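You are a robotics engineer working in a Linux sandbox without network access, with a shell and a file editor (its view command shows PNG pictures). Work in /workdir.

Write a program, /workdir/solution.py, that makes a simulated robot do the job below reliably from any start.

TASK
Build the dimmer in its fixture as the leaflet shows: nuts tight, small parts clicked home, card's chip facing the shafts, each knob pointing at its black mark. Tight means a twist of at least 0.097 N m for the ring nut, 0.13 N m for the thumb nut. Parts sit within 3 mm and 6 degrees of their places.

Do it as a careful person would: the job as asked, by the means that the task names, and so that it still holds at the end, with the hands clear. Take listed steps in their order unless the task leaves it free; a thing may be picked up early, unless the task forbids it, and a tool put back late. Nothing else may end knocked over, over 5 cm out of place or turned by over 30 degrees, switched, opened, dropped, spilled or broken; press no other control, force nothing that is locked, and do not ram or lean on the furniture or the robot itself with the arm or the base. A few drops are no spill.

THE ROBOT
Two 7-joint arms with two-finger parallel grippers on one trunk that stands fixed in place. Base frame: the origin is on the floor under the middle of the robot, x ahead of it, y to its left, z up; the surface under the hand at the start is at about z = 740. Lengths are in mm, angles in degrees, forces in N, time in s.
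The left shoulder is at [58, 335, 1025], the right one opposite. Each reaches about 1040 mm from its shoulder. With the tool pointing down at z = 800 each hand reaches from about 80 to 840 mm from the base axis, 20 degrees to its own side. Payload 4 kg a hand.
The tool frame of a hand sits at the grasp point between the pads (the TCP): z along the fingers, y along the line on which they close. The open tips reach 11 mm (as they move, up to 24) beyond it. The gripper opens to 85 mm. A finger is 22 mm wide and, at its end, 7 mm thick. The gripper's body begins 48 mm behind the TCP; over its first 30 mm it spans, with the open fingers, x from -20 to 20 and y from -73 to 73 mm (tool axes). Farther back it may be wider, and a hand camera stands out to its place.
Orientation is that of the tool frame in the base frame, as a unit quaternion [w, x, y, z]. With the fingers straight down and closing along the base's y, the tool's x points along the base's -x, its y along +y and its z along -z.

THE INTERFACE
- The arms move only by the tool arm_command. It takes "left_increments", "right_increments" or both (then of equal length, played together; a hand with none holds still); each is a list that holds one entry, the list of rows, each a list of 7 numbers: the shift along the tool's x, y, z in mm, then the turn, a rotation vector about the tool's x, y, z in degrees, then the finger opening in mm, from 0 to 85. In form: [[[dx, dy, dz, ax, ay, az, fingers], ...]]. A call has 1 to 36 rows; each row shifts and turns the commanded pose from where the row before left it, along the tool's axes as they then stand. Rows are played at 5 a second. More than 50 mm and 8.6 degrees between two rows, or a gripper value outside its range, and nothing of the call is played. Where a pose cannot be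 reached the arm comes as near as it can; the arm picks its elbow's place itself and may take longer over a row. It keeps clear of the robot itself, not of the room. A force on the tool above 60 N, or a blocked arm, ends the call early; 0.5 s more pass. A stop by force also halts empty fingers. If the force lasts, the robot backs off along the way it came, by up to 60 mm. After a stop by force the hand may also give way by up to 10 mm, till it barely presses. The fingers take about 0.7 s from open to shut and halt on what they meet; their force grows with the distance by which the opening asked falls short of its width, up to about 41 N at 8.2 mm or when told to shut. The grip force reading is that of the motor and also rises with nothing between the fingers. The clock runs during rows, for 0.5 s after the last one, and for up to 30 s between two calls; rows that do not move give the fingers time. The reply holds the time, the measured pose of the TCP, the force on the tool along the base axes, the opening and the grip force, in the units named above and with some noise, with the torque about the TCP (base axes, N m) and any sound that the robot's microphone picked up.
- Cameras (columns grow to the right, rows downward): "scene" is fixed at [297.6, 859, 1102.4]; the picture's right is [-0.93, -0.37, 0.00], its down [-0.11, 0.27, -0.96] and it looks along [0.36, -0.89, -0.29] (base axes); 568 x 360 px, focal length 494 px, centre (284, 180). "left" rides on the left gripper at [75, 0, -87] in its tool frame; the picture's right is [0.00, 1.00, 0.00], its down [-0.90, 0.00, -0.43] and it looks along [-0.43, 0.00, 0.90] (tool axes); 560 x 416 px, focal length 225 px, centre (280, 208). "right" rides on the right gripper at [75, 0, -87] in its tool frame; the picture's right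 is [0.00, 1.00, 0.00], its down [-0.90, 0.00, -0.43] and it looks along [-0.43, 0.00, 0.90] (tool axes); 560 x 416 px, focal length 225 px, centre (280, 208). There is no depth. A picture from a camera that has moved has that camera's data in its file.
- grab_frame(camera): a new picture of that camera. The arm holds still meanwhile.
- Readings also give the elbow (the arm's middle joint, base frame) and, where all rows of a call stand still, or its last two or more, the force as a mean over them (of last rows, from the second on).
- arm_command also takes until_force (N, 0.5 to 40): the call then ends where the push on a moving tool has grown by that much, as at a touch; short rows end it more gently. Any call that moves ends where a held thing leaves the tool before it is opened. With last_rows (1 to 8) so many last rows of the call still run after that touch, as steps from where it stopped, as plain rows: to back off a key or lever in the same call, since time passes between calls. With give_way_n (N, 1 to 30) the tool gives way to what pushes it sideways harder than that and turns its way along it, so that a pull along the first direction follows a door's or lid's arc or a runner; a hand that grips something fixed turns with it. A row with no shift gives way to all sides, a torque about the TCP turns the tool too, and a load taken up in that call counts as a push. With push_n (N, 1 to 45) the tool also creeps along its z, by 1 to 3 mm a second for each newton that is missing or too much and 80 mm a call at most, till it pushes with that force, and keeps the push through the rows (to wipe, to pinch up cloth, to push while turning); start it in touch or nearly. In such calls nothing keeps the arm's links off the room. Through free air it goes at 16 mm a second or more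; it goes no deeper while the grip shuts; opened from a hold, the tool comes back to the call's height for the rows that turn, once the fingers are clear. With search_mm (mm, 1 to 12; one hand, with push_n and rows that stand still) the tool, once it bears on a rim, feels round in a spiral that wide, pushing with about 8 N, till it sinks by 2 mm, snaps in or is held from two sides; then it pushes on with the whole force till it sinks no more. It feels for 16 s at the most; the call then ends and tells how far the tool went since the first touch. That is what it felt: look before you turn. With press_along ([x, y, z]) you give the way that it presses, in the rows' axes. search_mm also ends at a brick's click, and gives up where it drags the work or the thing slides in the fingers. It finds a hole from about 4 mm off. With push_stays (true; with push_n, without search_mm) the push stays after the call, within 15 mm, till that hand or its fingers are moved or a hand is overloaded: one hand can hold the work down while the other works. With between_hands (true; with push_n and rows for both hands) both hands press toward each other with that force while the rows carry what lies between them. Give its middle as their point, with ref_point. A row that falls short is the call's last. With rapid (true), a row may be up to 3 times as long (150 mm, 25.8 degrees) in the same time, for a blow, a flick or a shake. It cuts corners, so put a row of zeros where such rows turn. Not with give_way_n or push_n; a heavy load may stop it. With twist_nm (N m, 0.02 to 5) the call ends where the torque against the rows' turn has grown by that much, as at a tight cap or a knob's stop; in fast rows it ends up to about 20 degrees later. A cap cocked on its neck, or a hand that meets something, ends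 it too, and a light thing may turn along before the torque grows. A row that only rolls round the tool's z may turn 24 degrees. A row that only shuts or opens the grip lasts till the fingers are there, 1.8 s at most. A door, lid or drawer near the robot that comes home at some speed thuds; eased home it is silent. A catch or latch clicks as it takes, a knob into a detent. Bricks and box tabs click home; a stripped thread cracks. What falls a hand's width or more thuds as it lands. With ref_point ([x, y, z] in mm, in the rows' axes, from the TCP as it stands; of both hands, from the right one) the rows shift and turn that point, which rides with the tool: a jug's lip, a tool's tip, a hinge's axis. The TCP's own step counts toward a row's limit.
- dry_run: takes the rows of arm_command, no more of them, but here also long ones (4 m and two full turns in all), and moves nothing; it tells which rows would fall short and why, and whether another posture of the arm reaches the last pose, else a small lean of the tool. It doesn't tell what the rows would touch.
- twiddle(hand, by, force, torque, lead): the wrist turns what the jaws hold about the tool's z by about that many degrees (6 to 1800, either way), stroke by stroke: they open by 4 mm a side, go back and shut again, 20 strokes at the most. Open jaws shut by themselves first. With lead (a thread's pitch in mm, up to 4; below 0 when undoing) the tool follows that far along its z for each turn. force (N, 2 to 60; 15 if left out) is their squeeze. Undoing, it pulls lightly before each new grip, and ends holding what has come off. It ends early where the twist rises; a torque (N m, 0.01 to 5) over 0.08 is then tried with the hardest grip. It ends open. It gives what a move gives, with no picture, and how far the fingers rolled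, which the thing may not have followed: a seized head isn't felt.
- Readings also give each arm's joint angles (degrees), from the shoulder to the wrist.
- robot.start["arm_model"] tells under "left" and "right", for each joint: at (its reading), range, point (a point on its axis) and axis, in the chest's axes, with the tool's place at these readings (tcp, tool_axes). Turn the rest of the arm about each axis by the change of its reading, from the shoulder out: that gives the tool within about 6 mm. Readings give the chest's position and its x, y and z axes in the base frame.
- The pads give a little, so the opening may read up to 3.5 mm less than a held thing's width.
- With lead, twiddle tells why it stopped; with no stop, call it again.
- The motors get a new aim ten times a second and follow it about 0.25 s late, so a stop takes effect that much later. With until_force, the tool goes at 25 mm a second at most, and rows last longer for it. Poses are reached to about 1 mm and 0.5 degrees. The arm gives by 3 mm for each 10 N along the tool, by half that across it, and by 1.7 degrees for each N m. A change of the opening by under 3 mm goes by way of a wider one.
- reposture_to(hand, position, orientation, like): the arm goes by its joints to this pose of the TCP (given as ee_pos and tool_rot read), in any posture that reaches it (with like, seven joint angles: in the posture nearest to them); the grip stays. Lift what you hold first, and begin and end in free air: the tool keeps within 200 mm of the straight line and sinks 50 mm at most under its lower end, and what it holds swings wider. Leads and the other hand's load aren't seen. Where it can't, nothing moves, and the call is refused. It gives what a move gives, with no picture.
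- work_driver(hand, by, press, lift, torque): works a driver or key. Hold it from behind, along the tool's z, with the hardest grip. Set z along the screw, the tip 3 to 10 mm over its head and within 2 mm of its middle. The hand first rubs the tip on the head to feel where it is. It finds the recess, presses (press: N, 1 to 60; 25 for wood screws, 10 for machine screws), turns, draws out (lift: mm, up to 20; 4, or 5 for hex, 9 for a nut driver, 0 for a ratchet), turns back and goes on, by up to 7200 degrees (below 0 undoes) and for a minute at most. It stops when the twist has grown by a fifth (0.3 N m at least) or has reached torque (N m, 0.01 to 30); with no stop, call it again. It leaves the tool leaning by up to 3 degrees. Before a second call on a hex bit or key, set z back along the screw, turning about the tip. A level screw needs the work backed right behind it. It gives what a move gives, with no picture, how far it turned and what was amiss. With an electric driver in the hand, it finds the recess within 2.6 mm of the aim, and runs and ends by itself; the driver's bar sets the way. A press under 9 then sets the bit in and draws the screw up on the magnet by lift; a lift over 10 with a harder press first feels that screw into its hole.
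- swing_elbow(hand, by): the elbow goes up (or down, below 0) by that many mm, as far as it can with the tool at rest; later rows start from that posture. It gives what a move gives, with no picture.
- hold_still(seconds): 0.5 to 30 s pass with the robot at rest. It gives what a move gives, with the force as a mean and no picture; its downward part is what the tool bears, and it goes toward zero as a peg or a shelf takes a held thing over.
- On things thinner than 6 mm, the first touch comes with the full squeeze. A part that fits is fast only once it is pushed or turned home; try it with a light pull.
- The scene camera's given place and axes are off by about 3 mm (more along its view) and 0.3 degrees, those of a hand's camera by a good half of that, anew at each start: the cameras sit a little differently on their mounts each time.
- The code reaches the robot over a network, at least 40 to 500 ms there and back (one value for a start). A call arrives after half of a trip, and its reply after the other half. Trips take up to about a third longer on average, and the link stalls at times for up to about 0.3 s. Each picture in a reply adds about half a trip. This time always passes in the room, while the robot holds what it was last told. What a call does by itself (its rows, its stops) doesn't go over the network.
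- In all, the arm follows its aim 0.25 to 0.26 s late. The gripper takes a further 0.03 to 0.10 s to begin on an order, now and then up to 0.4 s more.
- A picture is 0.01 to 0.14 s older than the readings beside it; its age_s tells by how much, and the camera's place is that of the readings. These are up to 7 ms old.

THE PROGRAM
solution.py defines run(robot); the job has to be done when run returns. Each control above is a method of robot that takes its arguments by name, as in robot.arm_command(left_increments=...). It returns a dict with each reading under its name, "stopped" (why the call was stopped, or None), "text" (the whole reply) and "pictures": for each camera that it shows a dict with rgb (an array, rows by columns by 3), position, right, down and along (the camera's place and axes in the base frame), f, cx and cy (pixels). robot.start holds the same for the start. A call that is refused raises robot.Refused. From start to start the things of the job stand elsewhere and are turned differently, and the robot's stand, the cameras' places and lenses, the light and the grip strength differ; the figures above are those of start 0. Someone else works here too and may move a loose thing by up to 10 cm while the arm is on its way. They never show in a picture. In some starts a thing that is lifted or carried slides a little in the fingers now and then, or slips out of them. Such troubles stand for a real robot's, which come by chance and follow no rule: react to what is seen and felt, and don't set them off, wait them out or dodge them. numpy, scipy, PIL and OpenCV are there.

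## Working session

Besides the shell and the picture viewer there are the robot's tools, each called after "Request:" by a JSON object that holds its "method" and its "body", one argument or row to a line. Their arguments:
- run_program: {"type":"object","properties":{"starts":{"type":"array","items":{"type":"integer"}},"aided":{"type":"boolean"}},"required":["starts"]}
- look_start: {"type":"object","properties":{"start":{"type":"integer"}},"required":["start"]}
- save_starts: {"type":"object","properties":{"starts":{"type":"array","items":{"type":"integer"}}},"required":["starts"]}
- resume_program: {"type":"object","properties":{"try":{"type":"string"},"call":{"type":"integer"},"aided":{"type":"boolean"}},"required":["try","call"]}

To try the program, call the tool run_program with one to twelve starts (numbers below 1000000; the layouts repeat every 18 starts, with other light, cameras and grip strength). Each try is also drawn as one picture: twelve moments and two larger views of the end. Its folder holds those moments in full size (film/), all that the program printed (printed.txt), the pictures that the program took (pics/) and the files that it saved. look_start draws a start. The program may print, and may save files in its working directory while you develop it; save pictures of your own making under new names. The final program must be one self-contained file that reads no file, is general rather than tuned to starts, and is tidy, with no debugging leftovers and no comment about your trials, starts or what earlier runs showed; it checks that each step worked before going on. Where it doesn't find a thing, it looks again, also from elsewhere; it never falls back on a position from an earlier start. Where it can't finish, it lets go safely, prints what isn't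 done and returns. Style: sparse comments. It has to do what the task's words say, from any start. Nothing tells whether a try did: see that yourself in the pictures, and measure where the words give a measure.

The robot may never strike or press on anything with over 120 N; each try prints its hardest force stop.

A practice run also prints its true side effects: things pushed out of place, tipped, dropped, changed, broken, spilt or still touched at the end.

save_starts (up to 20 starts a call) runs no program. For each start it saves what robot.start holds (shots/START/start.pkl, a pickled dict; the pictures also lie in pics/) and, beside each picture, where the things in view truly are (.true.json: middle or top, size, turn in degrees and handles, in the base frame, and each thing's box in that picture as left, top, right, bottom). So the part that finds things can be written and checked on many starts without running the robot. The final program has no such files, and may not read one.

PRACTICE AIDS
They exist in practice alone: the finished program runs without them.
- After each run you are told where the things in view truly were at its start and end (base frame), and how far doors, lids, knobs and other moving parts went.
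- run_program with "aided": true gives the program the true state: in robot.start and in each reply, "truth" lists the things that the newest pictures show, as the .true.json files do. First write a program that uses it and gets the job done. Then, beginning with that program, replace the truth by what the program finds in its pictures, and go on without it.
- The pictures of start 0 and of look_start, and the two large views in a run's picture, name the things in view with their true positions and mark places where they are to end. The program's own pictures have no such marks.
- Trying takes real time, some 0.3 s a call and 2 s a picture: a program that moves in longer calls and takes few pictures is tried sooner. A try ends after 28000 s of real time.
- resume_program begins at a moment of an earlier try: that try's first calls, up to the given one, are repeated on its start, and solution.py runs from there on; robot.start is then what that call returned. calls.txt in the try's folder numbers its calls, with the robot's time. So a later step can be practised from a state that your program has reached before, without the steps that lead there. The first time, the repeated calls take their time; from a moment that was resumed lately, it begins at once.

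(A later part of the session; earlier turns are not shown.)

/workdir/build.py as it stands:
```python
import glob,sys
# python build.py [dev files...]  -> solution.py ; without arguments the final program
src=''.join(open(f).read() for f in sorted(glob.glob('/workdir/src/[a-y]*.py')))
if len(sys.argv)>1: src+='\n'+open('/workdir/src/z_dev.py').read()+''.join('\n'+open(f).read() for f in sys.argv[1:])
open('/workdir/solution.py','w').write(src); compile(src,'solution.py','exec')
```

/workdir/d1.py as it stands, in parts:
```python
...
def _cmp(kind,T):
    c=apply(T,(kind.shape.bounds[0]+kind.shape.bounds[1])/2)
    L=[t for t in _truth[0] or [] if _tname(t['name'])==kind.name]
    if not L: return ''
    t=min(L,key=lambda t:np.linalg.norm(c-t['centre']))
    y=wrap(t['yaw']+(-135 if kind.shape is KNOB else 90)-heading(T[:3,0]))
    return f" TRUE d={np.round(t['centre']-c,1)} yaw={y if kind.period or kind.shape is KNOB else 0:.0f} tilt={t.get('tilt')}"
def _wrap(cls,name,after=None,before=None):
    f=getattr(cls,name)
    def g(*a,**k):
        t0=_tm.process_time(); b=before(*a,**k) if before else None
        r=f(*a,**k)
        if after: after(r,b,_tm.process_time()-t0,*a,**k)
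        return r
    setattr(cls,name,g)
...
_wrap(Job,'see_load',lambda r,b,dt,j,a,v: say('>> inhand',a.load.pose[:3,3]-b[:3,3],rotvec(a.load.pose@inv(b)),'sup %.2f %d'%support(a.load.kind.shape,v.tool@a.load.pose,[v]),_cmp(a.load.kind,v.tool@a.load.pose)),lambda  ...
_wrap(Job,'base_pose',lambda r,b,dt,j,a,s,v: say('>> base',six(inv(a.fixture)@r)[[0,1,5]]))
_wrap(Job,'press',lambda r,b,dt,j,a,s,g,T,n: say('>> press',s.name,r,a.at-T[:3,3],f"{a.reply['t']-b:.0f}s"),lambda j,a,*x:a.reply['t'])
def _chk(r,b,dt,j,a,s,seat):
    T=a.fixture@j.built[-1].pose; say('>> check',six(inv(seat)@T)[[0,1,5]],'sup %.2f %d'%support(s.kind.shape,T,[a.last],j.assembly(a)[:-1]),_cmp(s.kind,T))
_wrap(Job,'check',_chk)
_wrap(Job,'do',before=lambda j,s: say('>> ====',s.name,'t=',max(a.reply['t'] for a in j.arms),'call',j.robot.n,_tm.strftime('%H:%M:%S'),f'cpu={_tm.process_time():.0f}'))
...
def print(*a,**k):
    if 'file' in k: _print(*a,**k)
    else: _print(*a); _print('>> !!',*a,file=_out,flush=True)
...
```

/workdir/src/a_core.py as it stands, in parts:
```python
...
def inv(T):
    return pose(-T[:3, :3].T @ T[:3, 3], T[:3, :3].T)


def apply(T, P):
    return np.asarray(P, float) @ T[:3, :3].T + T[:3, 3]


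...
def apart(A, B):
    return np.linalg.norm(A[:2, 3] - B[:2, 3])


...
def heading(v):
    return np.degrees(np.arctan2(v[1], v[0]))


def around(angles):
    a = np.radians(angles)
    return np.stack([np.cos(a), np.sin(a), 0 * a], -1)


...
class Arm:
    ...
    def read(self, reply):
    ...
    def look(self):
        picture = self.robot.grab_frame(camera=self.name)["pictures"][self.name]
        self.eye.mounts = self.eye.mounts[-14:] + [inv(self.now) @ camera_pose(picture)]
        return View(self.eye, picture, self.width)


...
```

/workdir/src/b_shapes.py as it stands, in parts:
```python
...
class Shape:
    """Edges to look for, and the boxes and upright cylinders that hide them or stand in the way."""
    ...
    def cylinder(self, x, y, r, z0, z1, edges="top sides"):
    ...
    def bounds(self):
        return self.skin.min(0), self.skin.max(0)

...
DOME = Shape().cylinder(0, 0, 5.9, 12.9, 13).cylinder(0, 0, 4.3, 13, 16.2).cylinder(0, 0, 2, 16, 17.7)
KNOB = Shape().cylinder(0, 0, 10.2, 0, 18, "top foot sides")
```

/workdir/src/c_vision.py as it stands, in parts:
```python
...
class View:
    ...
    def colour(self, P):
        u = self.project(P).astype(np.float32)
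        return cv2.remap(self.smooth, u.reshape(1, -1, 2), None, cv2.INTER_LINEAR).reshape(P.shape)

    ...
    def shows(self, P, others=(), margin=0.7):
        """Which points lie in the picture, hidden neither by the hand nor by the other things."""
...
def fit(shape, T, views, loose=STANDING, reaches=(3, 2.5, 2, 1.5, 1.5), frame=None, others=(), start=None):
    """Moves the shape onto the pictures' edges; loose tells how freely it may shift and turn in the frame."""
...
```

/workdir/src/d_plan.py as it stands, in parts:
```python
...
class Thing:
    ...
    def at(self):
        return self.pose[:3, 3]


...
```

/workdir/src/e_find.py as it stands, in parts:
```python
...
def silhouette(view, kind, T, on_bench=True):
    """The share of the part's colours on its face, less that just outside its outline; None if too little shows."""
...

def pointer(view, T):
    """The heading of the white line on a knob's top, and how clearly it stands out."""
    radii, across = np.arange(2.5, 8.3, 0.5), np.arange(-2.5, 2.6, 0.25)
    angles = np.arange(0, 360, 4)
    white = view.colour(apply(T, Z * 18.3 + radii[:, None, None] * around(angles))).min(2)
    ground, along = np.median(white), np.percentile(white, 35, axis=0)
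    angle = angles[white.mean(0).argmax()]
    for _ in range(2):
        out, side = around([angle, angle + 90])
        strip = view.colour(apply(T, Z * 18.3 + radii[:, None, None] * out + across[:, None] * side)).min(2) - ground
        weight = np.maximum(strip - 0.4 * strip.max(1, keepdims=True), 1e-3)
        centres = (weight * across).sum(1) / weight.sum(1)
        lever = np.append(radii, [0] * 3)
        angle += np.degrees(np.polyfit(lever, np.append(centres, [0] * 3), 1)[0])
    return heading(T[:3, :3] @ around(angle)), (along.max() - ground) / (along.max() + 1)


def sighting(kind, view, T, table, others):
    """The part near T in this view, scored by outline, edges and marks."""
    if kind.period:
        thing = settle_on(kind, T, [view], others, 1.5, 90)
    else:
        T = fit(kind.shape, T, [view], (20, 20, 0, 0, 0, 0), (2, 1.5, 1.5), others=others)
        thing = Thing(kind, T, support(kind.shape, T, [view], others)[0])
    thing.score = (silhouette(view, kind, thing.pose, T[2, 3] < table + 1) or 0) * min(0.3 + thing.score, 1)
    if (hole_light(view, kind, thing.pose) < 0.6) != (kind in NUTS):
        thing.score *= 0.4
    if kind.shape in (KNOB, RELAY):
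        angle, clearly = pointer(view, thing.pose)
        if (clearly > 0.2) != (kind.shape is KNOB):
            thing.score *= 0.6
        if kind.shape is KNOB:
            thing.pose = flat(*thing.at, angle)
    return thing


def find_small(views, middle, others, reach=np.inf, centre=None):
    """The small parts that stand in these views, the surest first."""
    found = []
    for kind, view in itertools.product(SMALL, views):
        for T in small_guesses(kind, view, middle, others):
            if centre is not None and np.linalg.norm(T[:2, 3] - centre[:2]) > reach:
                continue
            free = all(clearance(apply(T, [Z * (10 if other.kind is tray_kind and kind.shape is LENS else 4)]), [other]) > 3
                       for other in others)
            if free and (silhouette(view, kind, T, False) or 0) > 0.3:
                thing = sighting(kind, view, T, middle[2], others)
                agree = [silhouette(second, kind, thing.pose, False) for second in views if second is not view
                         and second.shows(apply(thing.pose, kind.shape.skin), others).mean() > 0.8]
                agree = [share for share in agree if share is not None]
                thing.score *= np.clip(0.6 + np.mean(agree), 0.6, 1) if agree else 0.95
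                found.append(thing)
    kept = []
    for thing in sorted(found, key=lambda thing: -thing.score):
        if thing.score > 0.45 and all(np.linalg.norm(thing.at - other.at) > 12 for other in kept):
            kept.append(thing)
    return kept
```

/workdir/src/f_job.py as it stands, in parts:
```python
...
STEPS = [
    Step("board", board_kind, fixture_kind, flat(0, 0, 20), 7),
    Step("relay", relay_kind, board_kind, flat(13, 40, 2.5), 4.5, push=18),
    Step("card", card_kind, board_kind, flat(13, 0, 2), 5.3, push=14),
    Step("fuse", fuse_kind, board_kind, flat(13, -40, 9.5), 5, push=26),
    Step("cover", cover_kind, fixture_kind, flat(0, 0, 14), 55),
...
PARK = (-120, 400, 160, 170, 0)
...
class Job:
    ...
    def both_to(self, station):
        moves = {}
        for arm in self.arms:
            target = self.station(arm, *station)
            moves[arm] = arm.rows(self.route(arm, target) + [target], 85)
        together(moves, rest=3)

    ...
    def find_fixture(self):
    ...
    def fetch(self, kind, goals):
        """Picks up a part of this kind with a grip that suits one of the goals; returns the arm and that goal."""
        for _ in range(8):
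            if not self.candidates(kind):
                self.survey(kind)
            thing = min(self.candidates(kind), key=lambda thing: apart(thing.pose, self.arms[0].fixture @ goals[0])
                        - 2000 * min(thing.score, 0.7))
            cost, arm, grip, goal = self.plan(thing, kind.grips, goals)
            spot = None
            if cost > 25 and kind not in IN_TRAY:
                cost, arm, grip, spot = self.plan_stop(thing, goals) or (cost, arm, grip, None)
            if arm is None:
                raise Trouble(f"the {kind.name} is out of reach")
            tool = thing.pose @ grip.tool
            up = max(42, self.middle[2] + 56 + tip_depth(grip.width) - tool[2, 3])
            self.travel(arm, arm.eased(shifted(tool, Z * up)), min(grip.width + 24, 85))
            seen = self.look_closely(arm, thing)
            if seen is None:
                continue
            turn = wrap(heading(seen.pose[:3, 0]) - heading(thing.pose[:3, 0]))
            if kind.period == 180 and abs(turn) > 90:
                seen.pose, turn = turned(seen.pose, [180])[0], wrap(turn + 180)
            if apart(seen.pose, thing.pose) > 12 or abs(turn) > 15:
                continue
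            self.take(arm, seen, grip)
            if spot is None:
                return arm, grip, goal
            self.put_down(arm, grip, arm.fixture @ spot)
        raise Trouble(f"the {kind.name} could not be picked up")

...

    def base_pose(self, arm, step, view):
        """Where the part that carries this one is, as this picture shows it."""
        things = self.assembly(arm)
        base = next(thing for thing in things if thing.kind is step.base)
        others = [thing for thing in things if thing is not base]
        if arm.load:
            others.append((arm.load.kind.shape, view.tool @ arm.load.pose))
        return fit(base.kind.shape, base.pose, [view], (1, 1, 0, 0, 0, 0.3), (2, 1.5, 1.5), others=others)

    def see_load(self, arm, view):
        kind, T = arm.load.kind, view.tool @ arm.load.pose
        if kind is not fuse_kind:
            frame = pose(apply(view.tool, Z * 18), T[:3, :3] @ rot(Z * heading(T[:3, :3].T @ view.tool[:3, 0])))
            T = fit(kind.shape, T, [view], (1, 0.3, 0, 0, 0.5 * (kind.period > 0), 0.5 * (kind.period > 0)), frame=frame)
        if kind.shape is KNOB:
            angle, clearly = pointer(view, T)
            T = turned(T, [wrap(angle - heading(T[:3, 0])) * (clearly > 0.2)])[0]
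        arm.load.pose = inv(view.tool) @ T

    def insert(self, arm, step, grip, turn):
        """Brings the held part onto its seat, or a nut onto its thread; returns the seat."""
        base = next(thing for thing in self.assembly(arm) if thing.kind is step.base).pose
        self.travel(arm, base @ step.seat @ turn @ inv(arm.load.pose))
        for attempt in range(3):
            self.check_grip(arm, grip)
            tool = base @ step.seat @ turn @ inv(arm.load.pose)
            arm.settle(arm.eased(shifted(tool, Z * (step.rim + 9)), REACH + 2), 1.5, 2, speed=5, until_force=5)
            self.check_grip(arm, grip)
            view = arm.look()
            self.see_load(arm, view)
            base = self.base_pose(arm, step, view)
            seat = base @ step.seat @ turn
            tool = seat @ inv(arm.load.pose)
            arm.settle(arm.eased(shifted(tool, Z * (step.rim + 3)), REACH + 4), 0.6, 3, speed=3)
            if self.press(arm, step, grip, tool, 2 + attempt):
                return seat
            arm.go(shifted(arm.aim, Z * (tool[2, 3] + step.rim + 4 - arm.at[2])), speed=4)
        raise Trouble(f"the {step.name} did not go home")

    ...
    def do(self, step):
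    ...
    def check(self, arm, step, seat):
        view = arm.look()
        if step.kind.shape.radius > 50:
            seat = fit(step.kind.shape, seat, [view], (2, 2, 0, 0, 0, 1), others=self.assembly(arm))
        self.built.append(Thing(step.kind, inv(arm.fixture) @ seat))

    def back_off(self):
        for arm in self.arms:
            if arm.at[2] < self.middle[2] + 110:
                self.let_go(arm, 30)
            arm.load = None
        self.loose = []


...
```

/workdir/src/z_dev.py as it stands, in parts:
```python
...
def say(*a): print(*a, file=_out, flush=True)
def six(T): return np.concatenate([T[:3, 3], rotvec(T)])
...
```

```bash
cd /workdir && python - <<'E'
def sub(p,a,b):
    s=open(p).read(); assert s.count(a)==1,(p,a,s.count(a)); open(p,'w').write(s.replace(a,b))
sub('src/b_shapes.py','''KNOB = Shape().cylinder(0, 0, 10.2, 0, 18, "top foot sides")''','''KNOB = Shape().cylinder(0, 0, 10.1, 0, 17, "foot sides").cylinder(0, 0, 9.4, 17, 18, "top")''')
s=open('src/e_find.py').read()
old=s[s.index('def pointer'):s.index('def sighting')]
sub('src/e_find.py',old,'''def pointer(view, T):
    """The heading of the white line on a knob's top, and how clearly it stands out."""
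    radii, across = np.arange(2.0, 8.3, 0.5), np.arange(-2.5, 2.6, 0.25)
    angles = np.arange(0, 360, 4)
    white = view.colour(apply(T, Z * 18.3 + radii[:, None, None] * around(angles))).min(2)
    ground, along = np.median(white), np.percentile(white, 35, axis=0)
    angle, aside = angles[white.mean(0).argmax()], 0.0
    for _ in range(3):
        out, side = around([angle, angle + 90])
        P = Z * 18.3 + radii[:, None, None] * out + (across + aside)[:, None] * side
        strip = view.colour(apply(T, P)).min(2) - ground
        weight = np.maximum(strip - 0.4 * strip.max(1, keepdims=True), 1e-3)
        slope, aside = np.polyfit(radii, aside + (weight * across).sum(1) / weight.sum(1), 1)
        angle += np.degrees(slope)
    return heading(T[:3, :3] @ around(angle)), (along.max() - ground) / (along.max() + 1)


''')
sub('src/e_find.py','''            if free and (silhouette(view, kind, T, False) or 0) > 0.3:''','''            in_sight = view.shows(apply(T, [Z * kind.shape.bounds[1][2]]), others)[0]
            if free and in_sight and (silhouette(view, kind, T, False) or 0) > 0.3:''')
s=open('src/f_job.py').read()
sub('src/f_job.py',s[s.index('    def base_pose'):s.index('    def see_load')],'')
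sub('src/f_job.py','''            T = fit(kind.shape, T, [view], (1, 0.3, 0, 0, 0.5 * (kind.period > 0), 0.5 * (kind.period > 0)), frame=frame)
''','''            U = fit(kind.shape, T, [view], (1, 0, 0, 0, 0.5 * (kind.period > 0), 0.5 * (kind.period > 0)), frame=frame)
            T = U if apart(U, T) > 2 or kind.shape.radius > 50 else T
''')
sub('src/f_job.py','''            base = self.base_pose(arm, step, view)
''','')
sub('src/f_job.py','tool, 2 + attempt)','tool, 2.5 + 1.5 * attempt)')
sub('src/f_job.py','(2, 2, 0, 0, 0, 1), others','(0.5, 0.5, 0, 0, 0, 0.3), others')
sub('src/f_job.py','for _ in range(8):\n            if not self.cand','for _ in range(5):\n            if not self.cand')
sub('d1.py',"""_wrap(Job,'base_pose',lambda r,b,dt,j,a,s,v: say('>> base',six(inv(a.fixture)@r)[[0,1,5]]))
""",'')
sub('d1.py',"""_cmp(s.kind,T))
_wrap(Job,'check'""","""_cmp(s.kind,T),pointer(a.last,T) if s.kind.shape is KNOB else '')
_wrap(Job,'check'""")
E
cat > skip.py <<'E'
def _run(robot):
    job = Job(robot)
    job.find_fixture()
    for step in STEPS:
        for attempt in range(2):
            try:
                n=len(job.built); job.do(step); break
            except (Trouble,robot.Refused) as trouble:
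                print(f"{step.name}: {trouble}")
                for a in job.arms:
                    if a.at[2]<job.middle[2]+170: a.look()
                job.back_off()
                for a in job.arms:
                    if a.at[2]<job.middle[2]+170: a.look()
                if len(job.built)>n: break
        else:
            print('SKIPPED',step.name)
            if step.kind.shape.radius>50: break
    job.both_to(PARK)
E
python build.py d1.py skip.py
```

```text
(no output)
```

Request:
{"method": "run_program", "body": {
  "starts": [1,2,3,4,5,6,7,8,9,10,11,16],
  "aided": true
}}

```text
start 1: the program ran to its end; ended at 2967 s after 525 calls; force stops 0; side effects: none; picture: runs/016_start1/film.png
truly, at the start (base frame, mm): dimmer board middle [786.0, 139.0, 764.0], turned 6.0 degrees; dimmer cover middle [784.0, -100.0, 755.0], turned 54.0 degrees; blue relay middle [801.0, -315.0, 749.0], turned -5.0 degrees; red driver card middle [664.0, -235.0, 753.0], turned -90.0 degrees; ceramic fuse middle [665.0, -325.0, 755.0], turned -90.0 degrees; ring nut middle [634.0, 344.0, 744.0], turned 133.0 degrees; red knob middle [747.0, 209.0, 749.0], turned -99.0 degrees; red lamp lens middle [531.0, -22.0, 749.0], turned 157.0 degrees; ring nut middle [486.0, 202.0, 744.0], turned -97.0 degrees; yellow knob middle [604.0, 303.0, 749.0], turned -22.0 degrees; yellow lamp lens middle [519.0, 40.0, 749.0], turned -8.0 degrees; ring nut middle [627.0, 239.0, 744.0], turned -142.0 degrees; green knob middle [676.0, 218.0, 749.0], turned 32.0 degrees; green lamp lens middle [488.0, 59.0, 749.0], turned 145.0 degrees; ring nut middle [597.0, 194.0, 744.0], turned -171.0 degrees; blue knob middle [671.0, 290.0, 749.0], turned -105.0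 degrees
truly, at the end (base frame, mm): dimmer cover middle [640.0, -11.0, 769.0], turned -90.0 degrees; red knob middle [630.0, 50.0, 804.0], turned -90.0 degrees; ring nut middle [630.0, -30.0, 789.0], turned -119.0 degrees; yellow knob middle [630.0, 10.0, 804.0], turned -91.0 degrees; ring nut middle [630.0, 10.0, 789.0], turned -152.0 degrees; green knob middle [630.0, -30.0, 804.0], turned -90.0 degrees; green lamp lens middle [658.0, -31.0, 787.0], turned 145.0 degrees; blue knob middle [630.0, -70.0, 804.0], turned -89.0 degrees; blue lamp lens middle [658.0, -71.0, 787.0], turned 85.0 degrees; thumb nut middle [640.0, -110.0, 790.0], turned -62.0 degrees; lead box middle [565.0, -525.0, 760.0], turned -2.0 degrees; blue lid middle [655.0, 535.0, 757.0], turned -90.0 degrees; potentiometer box middle [555.0, -620.0, 765.0], turned 3.0 degrees; nut box middle [715.0, -530.0, 756.0], turned 4.0 degrees; knob box middle [710.0, -620.0, 762.0], turned -5.0 degrees; brown carton left bottom flap middle [560.0, -785.0, 748.0], turned to 0.0 degrees (shut 90.0, open 0.0)
truly, parts that move: brown carton left bottom flap turns from 90 (shut) to 0 (open) degrees: 0 at the start, 0 to 0 on the way, 0 at the end
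right thumb nut: the right thumb nut did not come tight
ring nut of the red channel: the ring nut of the red channel did not come tight

start 2: the program ran to its end; ended at 3427 s after 703 calls; force stops 0; side effects: none; picture: runs/016_start2/film.png
truly, at the start (base frame, mm): dimmer board middle [721.0, 240.0, 764.0], turned -69.0 degrees; dimmer cover middle [770.0, -68.0, 755.0], turned -72.0 degrees; blue relay middle [469.0, 78.0, 749.0], turned 60.0 degrees; red driver card middle [664.0, -285.0, 753.0], turned -90.0 degrees; ceramic fuse middle [664.0, -375.0, 755.0], turned -90.0 degrees; ring nut middle [556.0, 279.0, 744.0], turned -37.0 degrees; red knob middle [521.0, 168.0, 749.0], turned 63.0 degrees; red lamp lens middle [879.0, -299.0, 749.0], turned 102.0 degrees; ring nut middle [584.0, 119.0, 744.0], turned -164.0 degrees; yellow knob middle [614.0, 311.0, 749.0], turned 148.0 degrees; yellow lamp lens middle [775.0, -315.0, 749.0], turned -156.0 degrees; ring nut middle [550.0, 113.0, 744.0], turned -87.0 degrees; green knob middle [726.0, 87.0, 749.0], turned 167.0 degrees; green lamp lens middle [520.0, -142.0, 749.0], turned -105.0 degrees; ring nut middle [507.0, 103.0, 744.0], turned -82.0 degrees; blue knob middle [575.0, 199.0, 749.0], turned -164.0 degrees
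truly, at the end (base frame, mm): dimmer board middle [640.0, -60.0, 785.0], turned -90.0 degrees; dimmer cover middle [640.0, -59.0, 769.0], turned -90.0 degrees; ring nut middle [630.0, 0.0, 789.0], turned 175.0 degrees; yellow knob middle [630.0, -40.0, 804.0], turned -95.0 degrees; ring nut middle [630.0, -40.0, 789.0], turned -99.0 degrees; green knob middle [630.0, -80.0, 804.0], turned -92.0 degrees; green lamp lens middle [658.0, -79.0, 787.0], turned -104.0 degrees; blue knob middle [630.0, -120.0, 804.0], turned -90.0 degrees; blue lamp lens middle [727.0, -244.0, 746.0], turned -54.0 degrees; thumb nut middle [640.0, -160.0, 790.0], turned 99.0 degrees; lead box middle [565.0, -575.0, 760.0], turned -2.0 degrees; blue lid middle [655.0, 485.0, 757.0], turned -90.0 degrees; potentiometer box middle [555.0, -670.0, 765.0], turned 3.0 degrees; nut box middle [715.0, -580.0, 756.0], turned 4.0 degrees; knob box middle [710.0, -670.0, 762.0], turned -5.0 degrees; brown carton left bottom flap middle [560.0, -835.0, 748.0], turned to 0.0 degrees (shut 90.0, open 0.0)
truly, parts that move: brown carton left bottom flap turns from 90 (shut) to 0 (open) degrees: 0 at the start, 0 to 0 on the way, 0 at the end
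fuse: the fingers closed to 0.0 mm on the fuse
fuse: the fingers closed to 6.9 mm on the fuse
SKIPPED fuse
left thumb nut: the left thumb nut did not come tight
right thumb nut: the right thumb nut did not come tight
red lens: the fingers closed to 0.1 mm on the red lens
red lens: the fingers closed to 0.0 mm on the red lens
SKIPPED red lens
yellow lens: the fingers closed to 0.0 mm on the yellow lens
yellow lens: the fingers closed to 0.0 mm on the yellow lens
SKIPPED yellow lens
blue lens: the fingers closed to 0.0 mm on the blue lens
blue lens: the blue lens could not be picked up
SKIPPED blue lens

start 3: the program ran to its end; ended at 271 s after 131 calls; force stops 0; side effects: dm chassis tipped; picture: runs/016_start3/film.png
truly, at the start (base frame, mm): dimmer board middle [879.0, 247.0, 764.0], turned -35.0 degrees; dimmer cover middle [898.0, -93.0, 755.0], turned -73.0 degrees; blue relay middle [647.0, -53.0, 749.0], turned 161.0 degrees; red driver card middle [764.0, -235.0, 753.0], turned -90.0 degrees; ceramic fuse middle [764.0, -325.0, 755.0], turned -90.0 degrees; ring nut middle [726.0, 282.0, 744.0], turned 6.0 degrees; red knob middle [671.0, 180.0, 749.0], turned 99.0 degrees; red lamp lens middle [598.0, -399.0, 749.0], turned 0.0 degrees; ring nut middle [710.0, 344.0, 744.0], turned -112.0 degrees; yellow knob middle [784.0, 346.0, 749.0], turned -24.0 degrees; yellow lamp lens middle [578.0, -343.0, 749.0], turned -117.0 degrees; ring nut middle [682.0, 231.0, 744.0], turned -88.0 degrees; green knob middle [666.0, 4.0, 749.0], turned 134.0 degrees; green lamp lens middle [634.0, 76.0, 749.0], turned 168.0 degrees; ring nut middle [584.0, 109.0, 744.0], turned -89.0 degrees; blue knob middle [643.0, 268.0, 749.0], turned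 -96.0 degrees
truly, at the end (base frame, mm): dimmer board middle [677.0, -11.0, 773.0], turned -90.0 degrees; dimmer cover middle [802.0, -124.0, 763.0], turned -83.0 degrees; blue relay middle [689.0, 29.0, 788.0], turned -90.0 degrees; red driver card middle [659.0, -25.0, 752.0], turned 106.0 degrees; ceramic fuse middle [692.0, -51.0, 787.0], turned -90.0 degrees; ring nut middle [726.0, 282.0, 744.0], turned 6.0 degrees; red knob middle [671.0, 180.0, 749.0], turned 99.0 degrees; red lamp lens middle [598.0, -399.0, 749.0], turned 0.0 degrees; ring nut middle [710.0, 344.0, 744.0], turned -112.0 degrees; yellow knob middle [784.0, 346.0, 749.0], turned -24.0 degrees; yellow lamp lens middle [578.0, -343.0, 749.0], turned -117.0 degrees; ring nut middle [682.0, 231.0, 744.0], turned -88.0 degrees; green knob middle [666.0, 4.0, 749.0], turned 134.0 degrees; ring nut middle [584.0, 109.0, 744.0], turned -89.0 degrees; blue knob middle [643.0, 268.0, 749.0], turned -96.0 degrees; blue lamp lens middle [658.0, -360.0, 749.0], turned 103.0 degrees
cover: the fingers closed to 60.5 mm on the cover
cover: the left hand did not get to its place: stopped in row 12 (left hand): the held thing left the tool; the commanded pose is now the measured one
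SKIPPED cover

start 4: the program ran to its end; ended at 399 s after 173 calls; force stops 0; side effects: none; picture: runs/016_start4/film.png
truly, at the start (base frame, mm): dimmer board middle [850.0, 329.0, 764.0], turned -124.0 degrees; dimmer cover middle [803.0, -161.0, 755.0], turned -80.0 degrees; blue relay middle [583.0, -134.0, 749.0], turned 86.0 degrees; red driver card middle [714.0, -235.0, 753.0], turned -90.0 degrees; ceramic fuse middle [714.0, -325.0, 755.0], turned -90.0 degrees; ring nut middle [562.0, 273.0, 744.0], turned 34.0 degrees; red knob middle [812.0, 159.0, 749.0], turned -128.0 degrees; red lamp lens middle [621.0, -190.0, 749.0], turned -50.0 degrees; ring nut middle [557.0, 222.0, 744.0], turned 101.0 degrees; yellow knob middle [690.0, 338.0, 749.0], turned -156.0 degrees; yellow lamp lens middle [605.0, 24.0, 749.0], turned 74.0 degrees; ring nut middle [529.0, 114.0, 744.0], turned 22.0 degrees; green knob middle [736.0, 185.0, 749.0], turned 19.0 degrees; green lamp lens middle [582.0, -50.0, 749.0], turned -16.0 degrees; ring nut middle [689.0, 222.0, 744.0], turned -75.0 degrees; blue knob middle [714.0, 265.0, 749.0], turned -108.0 degrees
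truly, at the end (base frame, mm): dimmer board middle [751.0, 48.0, 774.0], turned -132.0 degrees; dimmer cover middle [689.0, -9.0, 777.0], turned -88.0 degrees; blue relay middle [786.0, 68.0, 756.0], turned 48.0 degrees; red driver card middle [758.0, 40.0, 760.0], turned -132.0 degrees; ceramic fuse middle [730.0, 10.0, 761.0], turned -132.0 degrees; ring nut middle [562.0, 273.0, 744.0], turned 34.0 degrees; red knob middle [812.0, 159.0, 749.0], turned -128.0 degrees; red lamp lens middle [621.0, -190.0, 749.0], turned -50.0 degrees; ring nut middle [557.0, 222.0, 744.0], turned 101.0 degrees; yellow knob middle [690.0, 338.0, 749.0], turned -156.0 degrees; yellow lamp lens middle [605.0, 24.0, 749.0], turned 74.0 degrees; ring nut middle [529.0, 114.0, 744.0], turned 22.0 degrees; green knob middle [736.0, 185.0, 749.0], turned 19.0 degrees; green lamp lens middle [582.0, -50.0, 749.0], turned -16.0 degrees; blue knob middle [714.0, 265.0, 749.0], turned -108.0 degrees; blue lamp lens middle [560.0, -210.0, 749.0], turned -13.0 degrees
cover: the cover did not go home
cover: no cover was found
SKIPPED cover

start 5: the program ran to its end; ended at 2144 s after 543 calls; force stops 0; side effects: none; picture: runs/016_start5/film.png
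truly, at the start (base frame, mm): dimmer board middle [832.0, 239.0, 764.0], turned 86.0 degrees; dimmer cover middle [825.0, 18.0, 755.0], turned -122.0 degrees; blue relay middle [560.0, -76.0, 749.0], turned 85.0 degrees; red driver card middle [714.0, -235.0, 753.0], turned -90.0 degrees; ceramic fuse middle [715.0, -325.0, 755.0], turned -90.0 degrees; ring nut middle [569.0, 338.0, 744.0], turned -82.0 degrees; red knob middle [724.0, 232.0, 749.0], turned -160.0 degrees; red lamp lens middle [611.0, -47.0, 749.0], turned 84.0 degrees; ring nut middle [635.0, 336.0, 744.0], turned 156.0 degrees; yellow knob middle [687.0, 335.0, 749.0], turned -168.0 degrees; yellow lamp lens middle [874.0, -147.0, 749.0], turned -44.0 degrees; ring nut middle [521.0, 109.0, 744.0], turned -157.0 degrees; green knob middle [587.0, 94.0, 749.0], turned 135.0 degrees; green lamp lens middle [626.0, 74.0, 749.0], turned -8.0 degrees; ring nut middle [588.0, 42.0, 744.0], turned 46.0 degrees; blue knob middle [627.0, 182.0, 749.0], turned -86.0 degrees
truly, at the end (base frame, mm): dimmer board middle [690.0, -11.0, 785.0], turned -90.0 degrees; dimmer cover middle [689.0, -11.0, 769.0], turned -90.0 degrees; red knob middle [680.0, 49.0, 804.0], turned -96.0 degrees; red lamp lens middle [707.0, 49.0, 787.0], turned 88.0 degrees; ring nut middle [680.0, -31.0, 789.0], turned 139.0 degrees; yellow knob middle [680.0, 9.0, 804.0], turned -99.0 degrees; yellow lamp lens middle [888.0, -141.0, 746.0], turned -81.0 degrees; ring nut middle [680.0, 9.0, 789.0], turned -175.0 degrees; green knob middle [680.0, -31.0, 804.0], turned -90.0 degrees; green lamp lens middle [707.0, -31.0, 787.0], turned -6.0 degrees; ring nut middle [680.0, 49.0, 789.0], turned 27.0 degrees; blue knob middle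 [680.0, -71.0, 804.0], turned -90.0 degrees; blue lamp lens middle [743.0, -425.0, 746.0], turned -28.0 degrees; thumb nut middle [690.0, -110.0, 790.0], turned -85.0 degrees; thumb nut middle [690.0, 90.0, 790.0], turned -128.0 degrees; lead box middle [615.0, -525.0, 760.0], turned -2.0 degrees
board: the fingers closed to 7.2 mm on the board
yellow lens: the fingers closed to 0.0 mm on the yellow lens
yellow lens: the fingers closed to 0.0 mm on the yellow lens
SKIPPED yellow lens
blue lens: the fingers closed to 0.1 mm on the blue lens
blue lens: the fingers closed to 0.1 mm on the blue lens
SKIPPED blue lens

start 6: the program ran to its end; ended at 503 s after 179 calls; force stops 0; side effects: none; picture: runs/016_start6/film.png
truly, at the start (base frame, mm): dimmer board middle [839.0, 82.0, 764.0], turned -57.0 degrees; dimmer cover middle [816.0, -150.0, 755.0], turned 83.0 degrees; blue relay middle [612.0, -238.0, 749.0], turned 59.0 degrees; red driver card middle [714.0, -285.0, 753.0], turned -90.0 degrees; ring nut middle [537.0, 151.0, 744.0], turned -79.0 degrees; red knob middle [616.0, 182.0, 749.0], turned -56.0 degrees; red lamp lens middle [575.0, -80.0, 749.0], turned 165.0 degrees; ring nut middle [725.0, 250.0, 744.0], turned -123.0 degrees; yellow knob middle [761.0, 303.0, 749.0], turned 142.0 degrees; ring nut middle [732.0, 211.0, 744.0], turned -115.0 degrees; green knob middle [691.0, 143.0, 749.0], turned -154.0 degrees; green lamp lens middle [571.0, -285.0, 749.0], turned 45.0 degrees; ring nut middle [586.0, 14.0, 744.0], turned 160.0 degrees; blue knob middle [739.0, 133.0, 749.0], turned 1.0 degrees; blue lamp lens middle [610.0, -316.0, 749.0], turned -144.0 degrees; thumb nut middle [556.0, 274.0, 746.0], turned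 14.0 degrees
truly, at the end (base frame, mm): dimmer board middle [684.0, -62.0, 792.0], turned -91.0 degrees; dimmer cover middle [687.0, -63.0, 781.0], turned -91.0 degrees; ring nut middle [725.0, 250.0, 744.0], turned -123.0 degrees; yellow knob middle [761.0, 303.0, 749.0], turned 142.0 degrees; ring nut middle [732.0, 211.0, 744.0], turned -115.0 degrees; green knob middle [691.0, 143.0, 749.0], turned -154.0 degrees; green lamp lens middle [571.0, -285.0, 749.0], turned 45.0 degrees; ring nut middle [586.0, 14.0, 744.0], turned 160.0 degrees; blue knob middle [739.0, 133.0, 749.0], turned 1.0 degrees; blue lamp lens middle [610.0, -316.0, 749.0], turned -144.0 degrees; thumb nut middle [556.0, 274.0, 746.0], turned 14.0 degrees; lead box middle [615.0, -575.0, 760.0], turned -2.0 degrees; blue lid middle [705.0, 485.0, 757.0], turned -90.0 degrees; potentiometer box middle [605.0, -670.0, 765.0], turned 3.0 degrees; nut box middle [765.0, -580.0, 756.0], turned 4.0 degrees; knob box middle [760.0, -670.0, 762.0], turned -5.0 degrees
cover: the cover did not go home
cover: no cover was found
SKIPPED cover

start 7: the program ran to its end; ended at 2087 s after 520 calls; force stops 0; side effects: none; picture: runs/016_start7/film.png
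truly, at the start (base frame, mm): dimmer board middle [811.0, 154.0, 764.0], turned -46.0 degrees; dimmer cover middle [772.0, -162.0, 755.0], turned -89.0 degrees; blue relay middle [553.0, -69.0, 749.0], turned 37.0 degrees; red driver card middle [664.0, -185.0, 753.0], turned -90.0 degrees; ceramic fuse middle [664.0, -275.0, 755.0], turned -90.0 degrees; ring nut middle [608.0, 364.0, 744.0], turned 42.0 degrees; red knob middle [676.0, 282.0, 749.0], turned -54.0 degrees; red lamp lens middle [530.0, -252.0, 749.0], turned -13.0 degrees; ring nut middle [474.0, 223.0, 744.0], turned -116.0 degrees; yellow knob middle [751.0, 361.0, 749.0], turned 32.0 degrees; ring nut middle [592.0, 300.0, 744.0], turned -56.0 degrees; green knob middle [675.0, 219.0, 749.0], turned -70.0 degrees; green lamp lens middle [492.0, -186.0, 749.0], turned -179.0 degrees; ring nut middle [575.0, 228.0, 744.0], turned 119.0 degrees; blue knob middle [779.0, 290.0, 749.0], turned -128.0 degrees; blue lamp lens middle [556.0, -202.0, 749.0], turned -134.0 degrees
truly, at the end (base frame, mm): dimmer cover middle [641.0, 40.0, 769.0], turned -90.0 degrees; blue relay middle [654.0, 79.0, 772.0], turned 89.0 degrees; red knob middle [630.0, 100.0, 804.0], turned -90.0 degrees; red lamp lens middle [533.0, -241.0, 746.0], turned -34.0 degrees; yellow knob middle [630.0, 60.0, 804.0], turned -91.0 degrees; green knob middle [630.0, 20.0, 804.0], turned -90.0 degrees; green lamp lens middle [659.0, 20.0, 787.0], turned -178.0 degrees; blue knob middle [630.0, -20.0, 804.0], turned -91.0 degrees; blue lamp lens middle [659.0, -20.0, 787.0], turned -134.0 degrees; thumb nut middle [640.0, -60.0, 790.0], turned -77.0 degrees; lead box middle [565.0, -475.0, 760.0], turned -2.0 degrees; blue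 lid middle [655.0, 585.0, 757.0], turned -90.0 degrees; potentiometer box middle [555.0, -570.0, 765.0], turned 3.0 degrees; nut box middle [715.0, -480.0, 756.0], turned 4.0 degrees; knob box middle [710.0, -570.0, 762.0], turned -5.0 degrees; brown carton left bottom flap middle [560.0, -735.0, 748.0], turned to 0.0 degrees (shut 90.0, open 0.0)
truly, parts that move: brown carton left bottom flap turns from 90 (shut) to 0 (open) degrees: 0 at the start, 0 to 0 on the way, 0 at the end
red lens: the fingers closed to 0.0 mm on the red lens
red lens: the fingers closed to 0.0 mm on the red lens
SKIPPED red lens
yellow lens: the fingers closed to 0.0 mm on the yellow lens
yellow lens: the fingers closed to 0.1 mm on the yellow lens
SKIPPED yellow lens

start 8: the program ran to its end; ended at 2141 s after 484 calls; force stops 0; side effects: none; picture: runs/016_start8/film.png
truly, at the start (base frame, mm): dimmer board middle [822.0, 297.0, 764.0], turned -100.0 degrees; dimmer cover middle [797.0, 49.0, 755.0], turned -86.0 degrees; blue relay middle [488.0, 36.0, 749.0], turned 67.0 degrees; red driver card middle [664.0, -185.0, 753.0], turned -90.0 degrees; ceramic fuse middle [664.0, -275.0, 755.0], turned -90.0 degrees; ring nut middle [505.0, 317.0, 744.0], turned -129.0 degrees; red knob middle [723.0, 274.0, 749.0], turned 113.0 degrees; red lamp lens middle [545.0, -107.0, 749.0], turned -14.0 degrees; ring nut middle [653.0, 254.0, 744.0], turned -101.0 degrees; yellow knob middle [677.0, 384.0, 749.0], turned -26.0 degrees; yellow lamp lens middle [563.0, 2.0, 749.0], turned 30.0 degrees; ring nut middle [580.0, 255.0, 744.0], turned -78.0 degrees; green knob middle [724.0, 155.0, 749.0], turned -167.0 degrees; green lamp lens middle [498.0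, -61.0, 749.0], turned 91.0 degrees; ring nut middle [492.0, 124.0, 744.0], turned -142.0 degrees; blue knob middle [743.0, 363.0, 749.0], turned -131.0 degrees
truly, at the end (base frame, mm): dimmer cover middle [639.0, 41.0, 769.0], turned -90.0 degrees; red knob middle [630.0, 100.0, 804.0], turned -90.0 degrees; red lamp lens middle [657.0, 101.0, 787.0], turned -11.0 degrees; yellow knob middle [630.0, 60.0, 804.0], turned -93.0 degrees; yellow lamp lens middle [657.0, 61.0, 787.0], turned 30.0 degrees; ring nut middle [630.0, 20.0, 789.0], turned -96.0 degrees; green knob middle [630.0, 20.0, 804.0], turned -91.0 degrees; green lamp lens middle [657.0, 21.0, 787.0], turned 92.0 degrees; blue knob middle [630.0, -20.0, 804.0], turned -90.0 degrees; blue lamp lens middle [657.0, -19.0, 787.0], turned -65.0 degrees; thumb nut middle [640.0, 140.0, 790.0], turned 157.0 degrees; thumb nut middle [640.0, -60.0, 790.0], turned 166.0 degrees; lead box middle [565.0, -475.0, 760.0], turned -2.0 degrees; blue lid middle [655.0, 585.0, 757.0], turned -90.0 degrees; potentiometer box middle [555.0, -570.0, 765.0], turned 3.0 degrees; nut box middle [715.0, -480.0, 756.0], turned 4.0 degrees

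start 9: the program ran to its end; ended at 2044 s after 504 calls; force stops 0; side effects: none; picture: runs/016_start9/film.png
truly, at the start (base frame, mm): dimmer board middle [784.0, 286.0, 764.0], turned 37.0 degrees; dimmer cover middle [756.0, 56.0, 755.0], turned -72.0 degrees; blue relay middle [427.0, -27.0, 749.0], turned 80.0 degrees; red driver card middle [614.0, -235.0, 753.0], turned -90.0 degrees; ceramic fuse middle [614.0, -325.0, 755.0], turned -90.0 degrees; ring nut middle [482.0, 321.0, 744.0], turned 43.0 degrees; red knob middle [622.0, 185.0, 749.0], turned 19.0 degrees; red lamp lens middle [575.0, -322.0, 753.0], turned 65.0 degrees; ring nut middle [538.0, 208.0, 744.0], turned -118.0 degrees; yellow knob middle [664.0, 329.0, 749.0], turned -83.0 degrees; yellow lamp lens middle [673.0, -159.0, 749.0], turned 107.0 degrees; ring nut middle [556.0, 302.0, 744.0], turned -167.0 degrees; green knob middle [560.0, 162.0, 749.0], turned -154.0 degrees; green lamp lens middle [460.0, 6.0, 749.0], turned -56.0 degrees; ring nut middle [512.0, 145.0, 744.0], turned -34.0 degrees; blue knob middle [498.0, 252.0, 749.0], turned -107.0 degrees
truly, at the end (base frame, mm): dimmer cover middle [591.0, -9.0, 769.0], turned -90.0 degrees; red knob middle [581.0, 51.0, 804.0], turned -87.0 degrees; red lamp lens middle [609.0, 51.0, 787.0], turned 65.0 degrees; ring nut middle [580.0, 11.0, 789.0], turned -149.0 degrees; yellow knob middle [580.0, 11.0, 804.0], turned -88.0 degrees; yellow lamp lens middle [609.0, 11.0, 787.0], turned 109.0 degrees; ring nut middle [580.0, -29.0, 789.0], turned 174.0 degrees; green knob middle [580.0, -29.0, 804.0], turned -94.0 degrees; green lamp lens middle [609.0, -29.0, 787.0], turned -55.0 degrees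; blue knob middle [580.0, -69.0, 804.0], turned -89.0 degrees; blue lamp lens middle [609.0, -69.0, 787.0], turned 64.0 degrees; thumb nut middle [590.0, -110.0, 790.0], turned -15.0 degrees; thumb nut middle [590.0, 90.0, 790.0], turned 123.0 degrees; lead box middle [515.0, -525.0, 760.0], turned -2.0 degrees; blue lid middle [605.0, 535.0, 757.0], turned -90.0 degrees; potentiometer box middle [505.0, -620.0, 765.0], turned 3.0 degrees
fuse: the fingers closed to 0.0 mm on the fuse
fuse: the fingers closed to 0.0 mm on the fuse
SKIPPED fuse

start 10: the program ran to its end; ended at 521 s after 197 calls; force stops 0; side effects: none; picture: runs/016_start10/film.png
truly, at the start (base frame, mm): dimmer board middle [773.0, 160.0, 764.0], turned 53.0 degrees; dimmer cover middle [778.0, -176.0, 755.0], turned 87.0 degrees; blue relay middle [534.0, -299.0, 749.0], turned -127.0 degrees; red driver card middle [664.0, -285.0, 753.0], turned -90.0 degrees; ceramic fuse middle [664.0, -375.0, 755.0], turned -90.0 degrees; ring nut middle [479.0, 229.0, 744.0], turned 109.0 degrees; red knob middle [601.0, 122.0, 749.0], turned -62.0 degrees; red lamp lens middle [512.0, -366.0, 749.0], turned 10.0 degrees; ring nut middle [532.0, 121.0, 744.0], turned -86.0 degrees; yellow knob middle [569.0, 192.0, 749.0], turned -135.0 degrees; yellow lamp lens middle [494.0, -115.0, 749.0], turned -93.0 degrees; ring nut middle [474.0, 80.0, 744.0], turned -35.0 degrees; green knob middle [675.0, 156.0, 749.0], turned 10.0 degrees; green lamp lens middle [511.0, -10.0, 749.0], turned 96.0 degrees; ring nut middle [553.0, 5.0, 744.0], turned -43.0 degrees; blue knob middle [669.0, 245.0, 749.0], turned -74.0 degrees
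truly, at the end (base frame, mm): dimmer board middle [641.0, -60.0, 784.0], turned -90.0 degrees; dimmer cover middle [641.0, -60.0, 769.0], turned -90.0 degrees; red driver card middle [717.0, -293.0, 742.0], turned -95.0 degrees; ring nut middle [479.0, 229.0, 744.0], turned 109.0 degrees; red knob middle [601.0, 122.0, 749.0], turned -62.0 degrees; red lamp lens middle [512.0, -366.0, 749.0], turned 10.0 degrees; ring nut middle [474.0, 80.0, 744.0], turned -35.0 degrees; blue knob middle [669.0, 245.0, 749.0], turned -74.0 degrees; thumb nut middle [492.0, 122.0, 746.0], turned -100.0 degrees; lead box middle [565.0, -575.0, 760.0], turned -2.0 degrees; potentiometer box middle [555.0, -670.0, 765.0], turned 3.0 degrees; nut box middle [715.0, -580.0, 756.0], turned 4.0 degrees; knob box middle [710.0, -670.0, 762.0], turned -5.0 degrees; brown carton left bottom flap middle [560.0, -835.0, 748.0], turned to 0.0 degrees (shut 90.0, open 0.0); brown carton left wall middle [640.0, -835.0, 748.0], turned to 2.0 degrees (shut 90.0, open 0.0); brown carton front bottom flap middle [556.0, -865.0, 742.0], turned to 0.0 degrees (shut 90.0, open 0.0)
truly, parts that move: brown carton left bottom flap turns from 90 (shut) to 0 (open) degrees: 0 at the start, 0 to 0 on the way, 0 at the end; brown carton left wall turns from 90 (shut) to 0 (open) degrees: 2 at the start, 2 to 2 on the way, 2 at the end; brown carton front bottom flap turns from 90 (shut) to 0 (open) degrees: 0 at the start, 0 to 0 on the way, 0 at the end
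card: the right hand did not get to its place: stopped in row 7 (right hand): the held thing left the tool; the commanded pose is now the measured one
card: the fingers closed to 0.0 mm on the card
SKIPPED card
fuse: the fingers closed to 0.0 mm on the fuse
fuse: the fingers closed to 0.4 mm on the fuse
SKIPPED fuse
cover: the cover did not go home
cover: no cover was found
SKIPPED cover

start 11: the program ran to its end; ended at 2360 s after 613 calls; force stops 0; side effects: none; picture: runs/016_start11/film.png
truly, at the start (base frame, mm): dimmer board middle [829.0, 248.0, 764.0], turned -81.0 degrees; dimmer cover middle [836.0, 18.0, 755.0], turned -99.0 degrees; blue relay middle [843.0, -165.0, 749.0], turned -30.0 degrees; red driver card middle [714.0, -185.0, 753.0], turned -90.0 degrees; ceramic fuse middle [714.0, -275.0, 755.0], turned -90.0 degrees; ring nut middle [632.0, 396.0, 744.0], turned 105.0 degrees; red knob middle [657.0, 236.0, 749.0], turned -36.0 degrees; red lamp lens middle [896.0, -202.0, 749.0], turned 64.0 degrees; ring nut middle [543.0, 272.0, 744.0], turned 62.0 degrees; yellow knob middle [742.0, 293.0, 749.0], turned -49.0 degrees; yellow lamp lens middle [543.0, -78.0, 749.0], turned -89.0 degrees; ring nut middle [573.0, 201.0, 744.0], turned 20.0 degrees; green knob middle [753.0, 242.0, 749.0], turned 51.0 degrees; green lamp lens middle [570.0, 169.0, 749.0], turned 86.0 degrees; ring nut middle [560.0, 135.0, 744.0], turned -121.0 degrees; blue knob middle [625.0, 282.0, 749.0], turned 105.0 degrees
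truly, at the end (base frame, mm): dimmer board middle [690.0, 40.0, 785.0], turned -90.0 degrees; dimmer cover middle [689.0, 41.0, 769.0], turned -90.0 degrees; ring nut middle [680.0, 20.0, 789.0], turned 87.0 degrees; red knob middle [680.0, 100.0, 804.0], turned -91.0 degrees; red lamp lens middle [905.0, -196.0, 746.0], turned 165.0 degrees; ring nut middle [680.0, 60.0, 789.0], turned 53.0 degrees; yellow knob middle [680.0, 60.0, 804.0], turned -92.0 degrees; yellow lamp lens middle [707.0, 61.0, 787.0], turned -91.0 degrees; ring nut middle [680.0, 100.0, 789.0], turned 2.0 degrees; green knob middle [680.0, 20.0, 804.0], turned -91.0 degrees; green lamp lens middle [707.0, 21.0, 787.0], turned 85.0 degrees; ring nut middle [679.0, -20.0, 789.0], turned -131.0 degrees; blue knob middle [679.0, -20.0, 804.0], turned -85.0 degrees; blue lamp lens middle [624.0, -113.0, 746.0], turned 123.0 degrees; thumb nut middle [690.0, 140.0, 790.0], turned 141.0 degrees; thumb nut middle [690.0, -60.0, 790.0], turned 61.0 degrees
ring nut of the red channel: the fingers closed to 0.0 mm on the ring nut
red lens: the fingers closed to 0.0 mm on the red lens
red lens: the fingers closed to 0.4 mm on the red lens
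SKIPPED red lens
blue lens: the fingers closed to 0.1 mm on the blue lens
blue lens: the fingers closed to 0.0 mm on the blue lens
SKIPPED blue lens
green knob: the left hand did not get to its place: stopped in row 13 (left hand): the held thing left the tool; the commanded pose is now the measured one

start 16: the program ran to its end; ended at 3680 s after 610 calls; force stops 0; side effects: none; picture: runs/016_start16/film.png
truly, at the start (base frame, mm): dimmer board middle [721.0, 233.0, 764.0], turned -104.0 degrees; dimmer cover middle [727.0, -65.0, 755.0], turned -92.0 degrees; blue relay middle [722.0, -247.0, 749.0], turned 88.0 degrees; red driver card middle [614.0, -285.0, 753.0], turned -90.0 degrees; ceramic fuse middle [614.0, -375.0, 755.0], turned -90.0 degrees; ring nut middle [457.0, 308.0, 744.0], turned 177.0 degrees; red knob middle [631.0, 145.0, 749.0], turned 165.0 degrees; red lamp lens middle [456.0, -276.0, 749.0], turned -93.0 degrees; ring nut middle [603.0, 275.0, 744.0], turned 48.0 degrees; yellow knob middle [559.0, 265.0, 749.0], turned -1.0 degrees; yellow lamp lens middle [763.0, -232.0, 749.0], turned -16.0 degrees; ring nut middle [430.0, 122.0, 744.0], turned 71.0 degrees; green knob middle [585.0, 149.0, 749.0], turned 12.0 degrees; green lamp lens middle [538.0, -469.0, 749.0], turned 16.0 degrees; ring nut middle [499.0, 41.0, 744.0], turned 0.0 degrees; blue knob middle [583.0, 196.0, 749.0], turned -95.0 degrees
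truly, at the end (base frame, mm): dimmer cover middle [590.0, -60.0, 769.0], turned -90.0 degrees; ceramic fuse middle [615.0, -379.0, 755.0], turned -91.0 degrees; ring nut middle [580.0, -80.0, 789.0], turned 153.0 degrees; red knob middle [580.0, 0.0, 804.0], turned -91.0 degrees; red lamp lens middle [608.0, 0.0, 787.0], turned -97.0 degrees; yellow knob middle [580.0, -40.0, 804.0], turned -92.0 degrees; yellow lamp lens middle [608.0, -40.0, 787.0], turned -16.0 degrees; ring nut middle [580.0, -40.0, 789.0], turned 51.0 degrees; green knob middle [580.0, -80.0, 804.0], turned -90.0 degrees; green lamp lens middle [608.0, -80.0, 787.0], turned 16.0 degrees; blue knob middle [580.0, -120.0, 804.0], turned -90.0 degrees; blue lamp lens middle [608.0, -120.0, 787.0], turned 85.0 degrees; thumb nut middle [590.0, 40.0, 790.0], turned 17.0 degrees; thumb nut middle [590.0, -160.0, 790.0], turned 118.0 degrees; lead box middle [515.0, -575.0, 760.0], turned -2.0 degrees; blue lid middle [605.0, 485.0, 757.0], turned -90.0 degrees
fuse: the fingers closed to 0.2 mm on the fuse
fuse: the fingers closed to 0.0 mm on the fuse
SKIPPED fuse
left thumb nut: the left thumb nut did not come tight
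right thumb nut: the right thumb nut did not come tight
ring nut of the red channel: the ring nut of the red channel did not come tight
ring nut of the yellow channel: the ring nut of the yellow channel did not come tight
ring nut of the green channel: the ring nut of the green channel did not come tight
ring nut of the blue channel: the ring nut of the blue channel did not come tight
```

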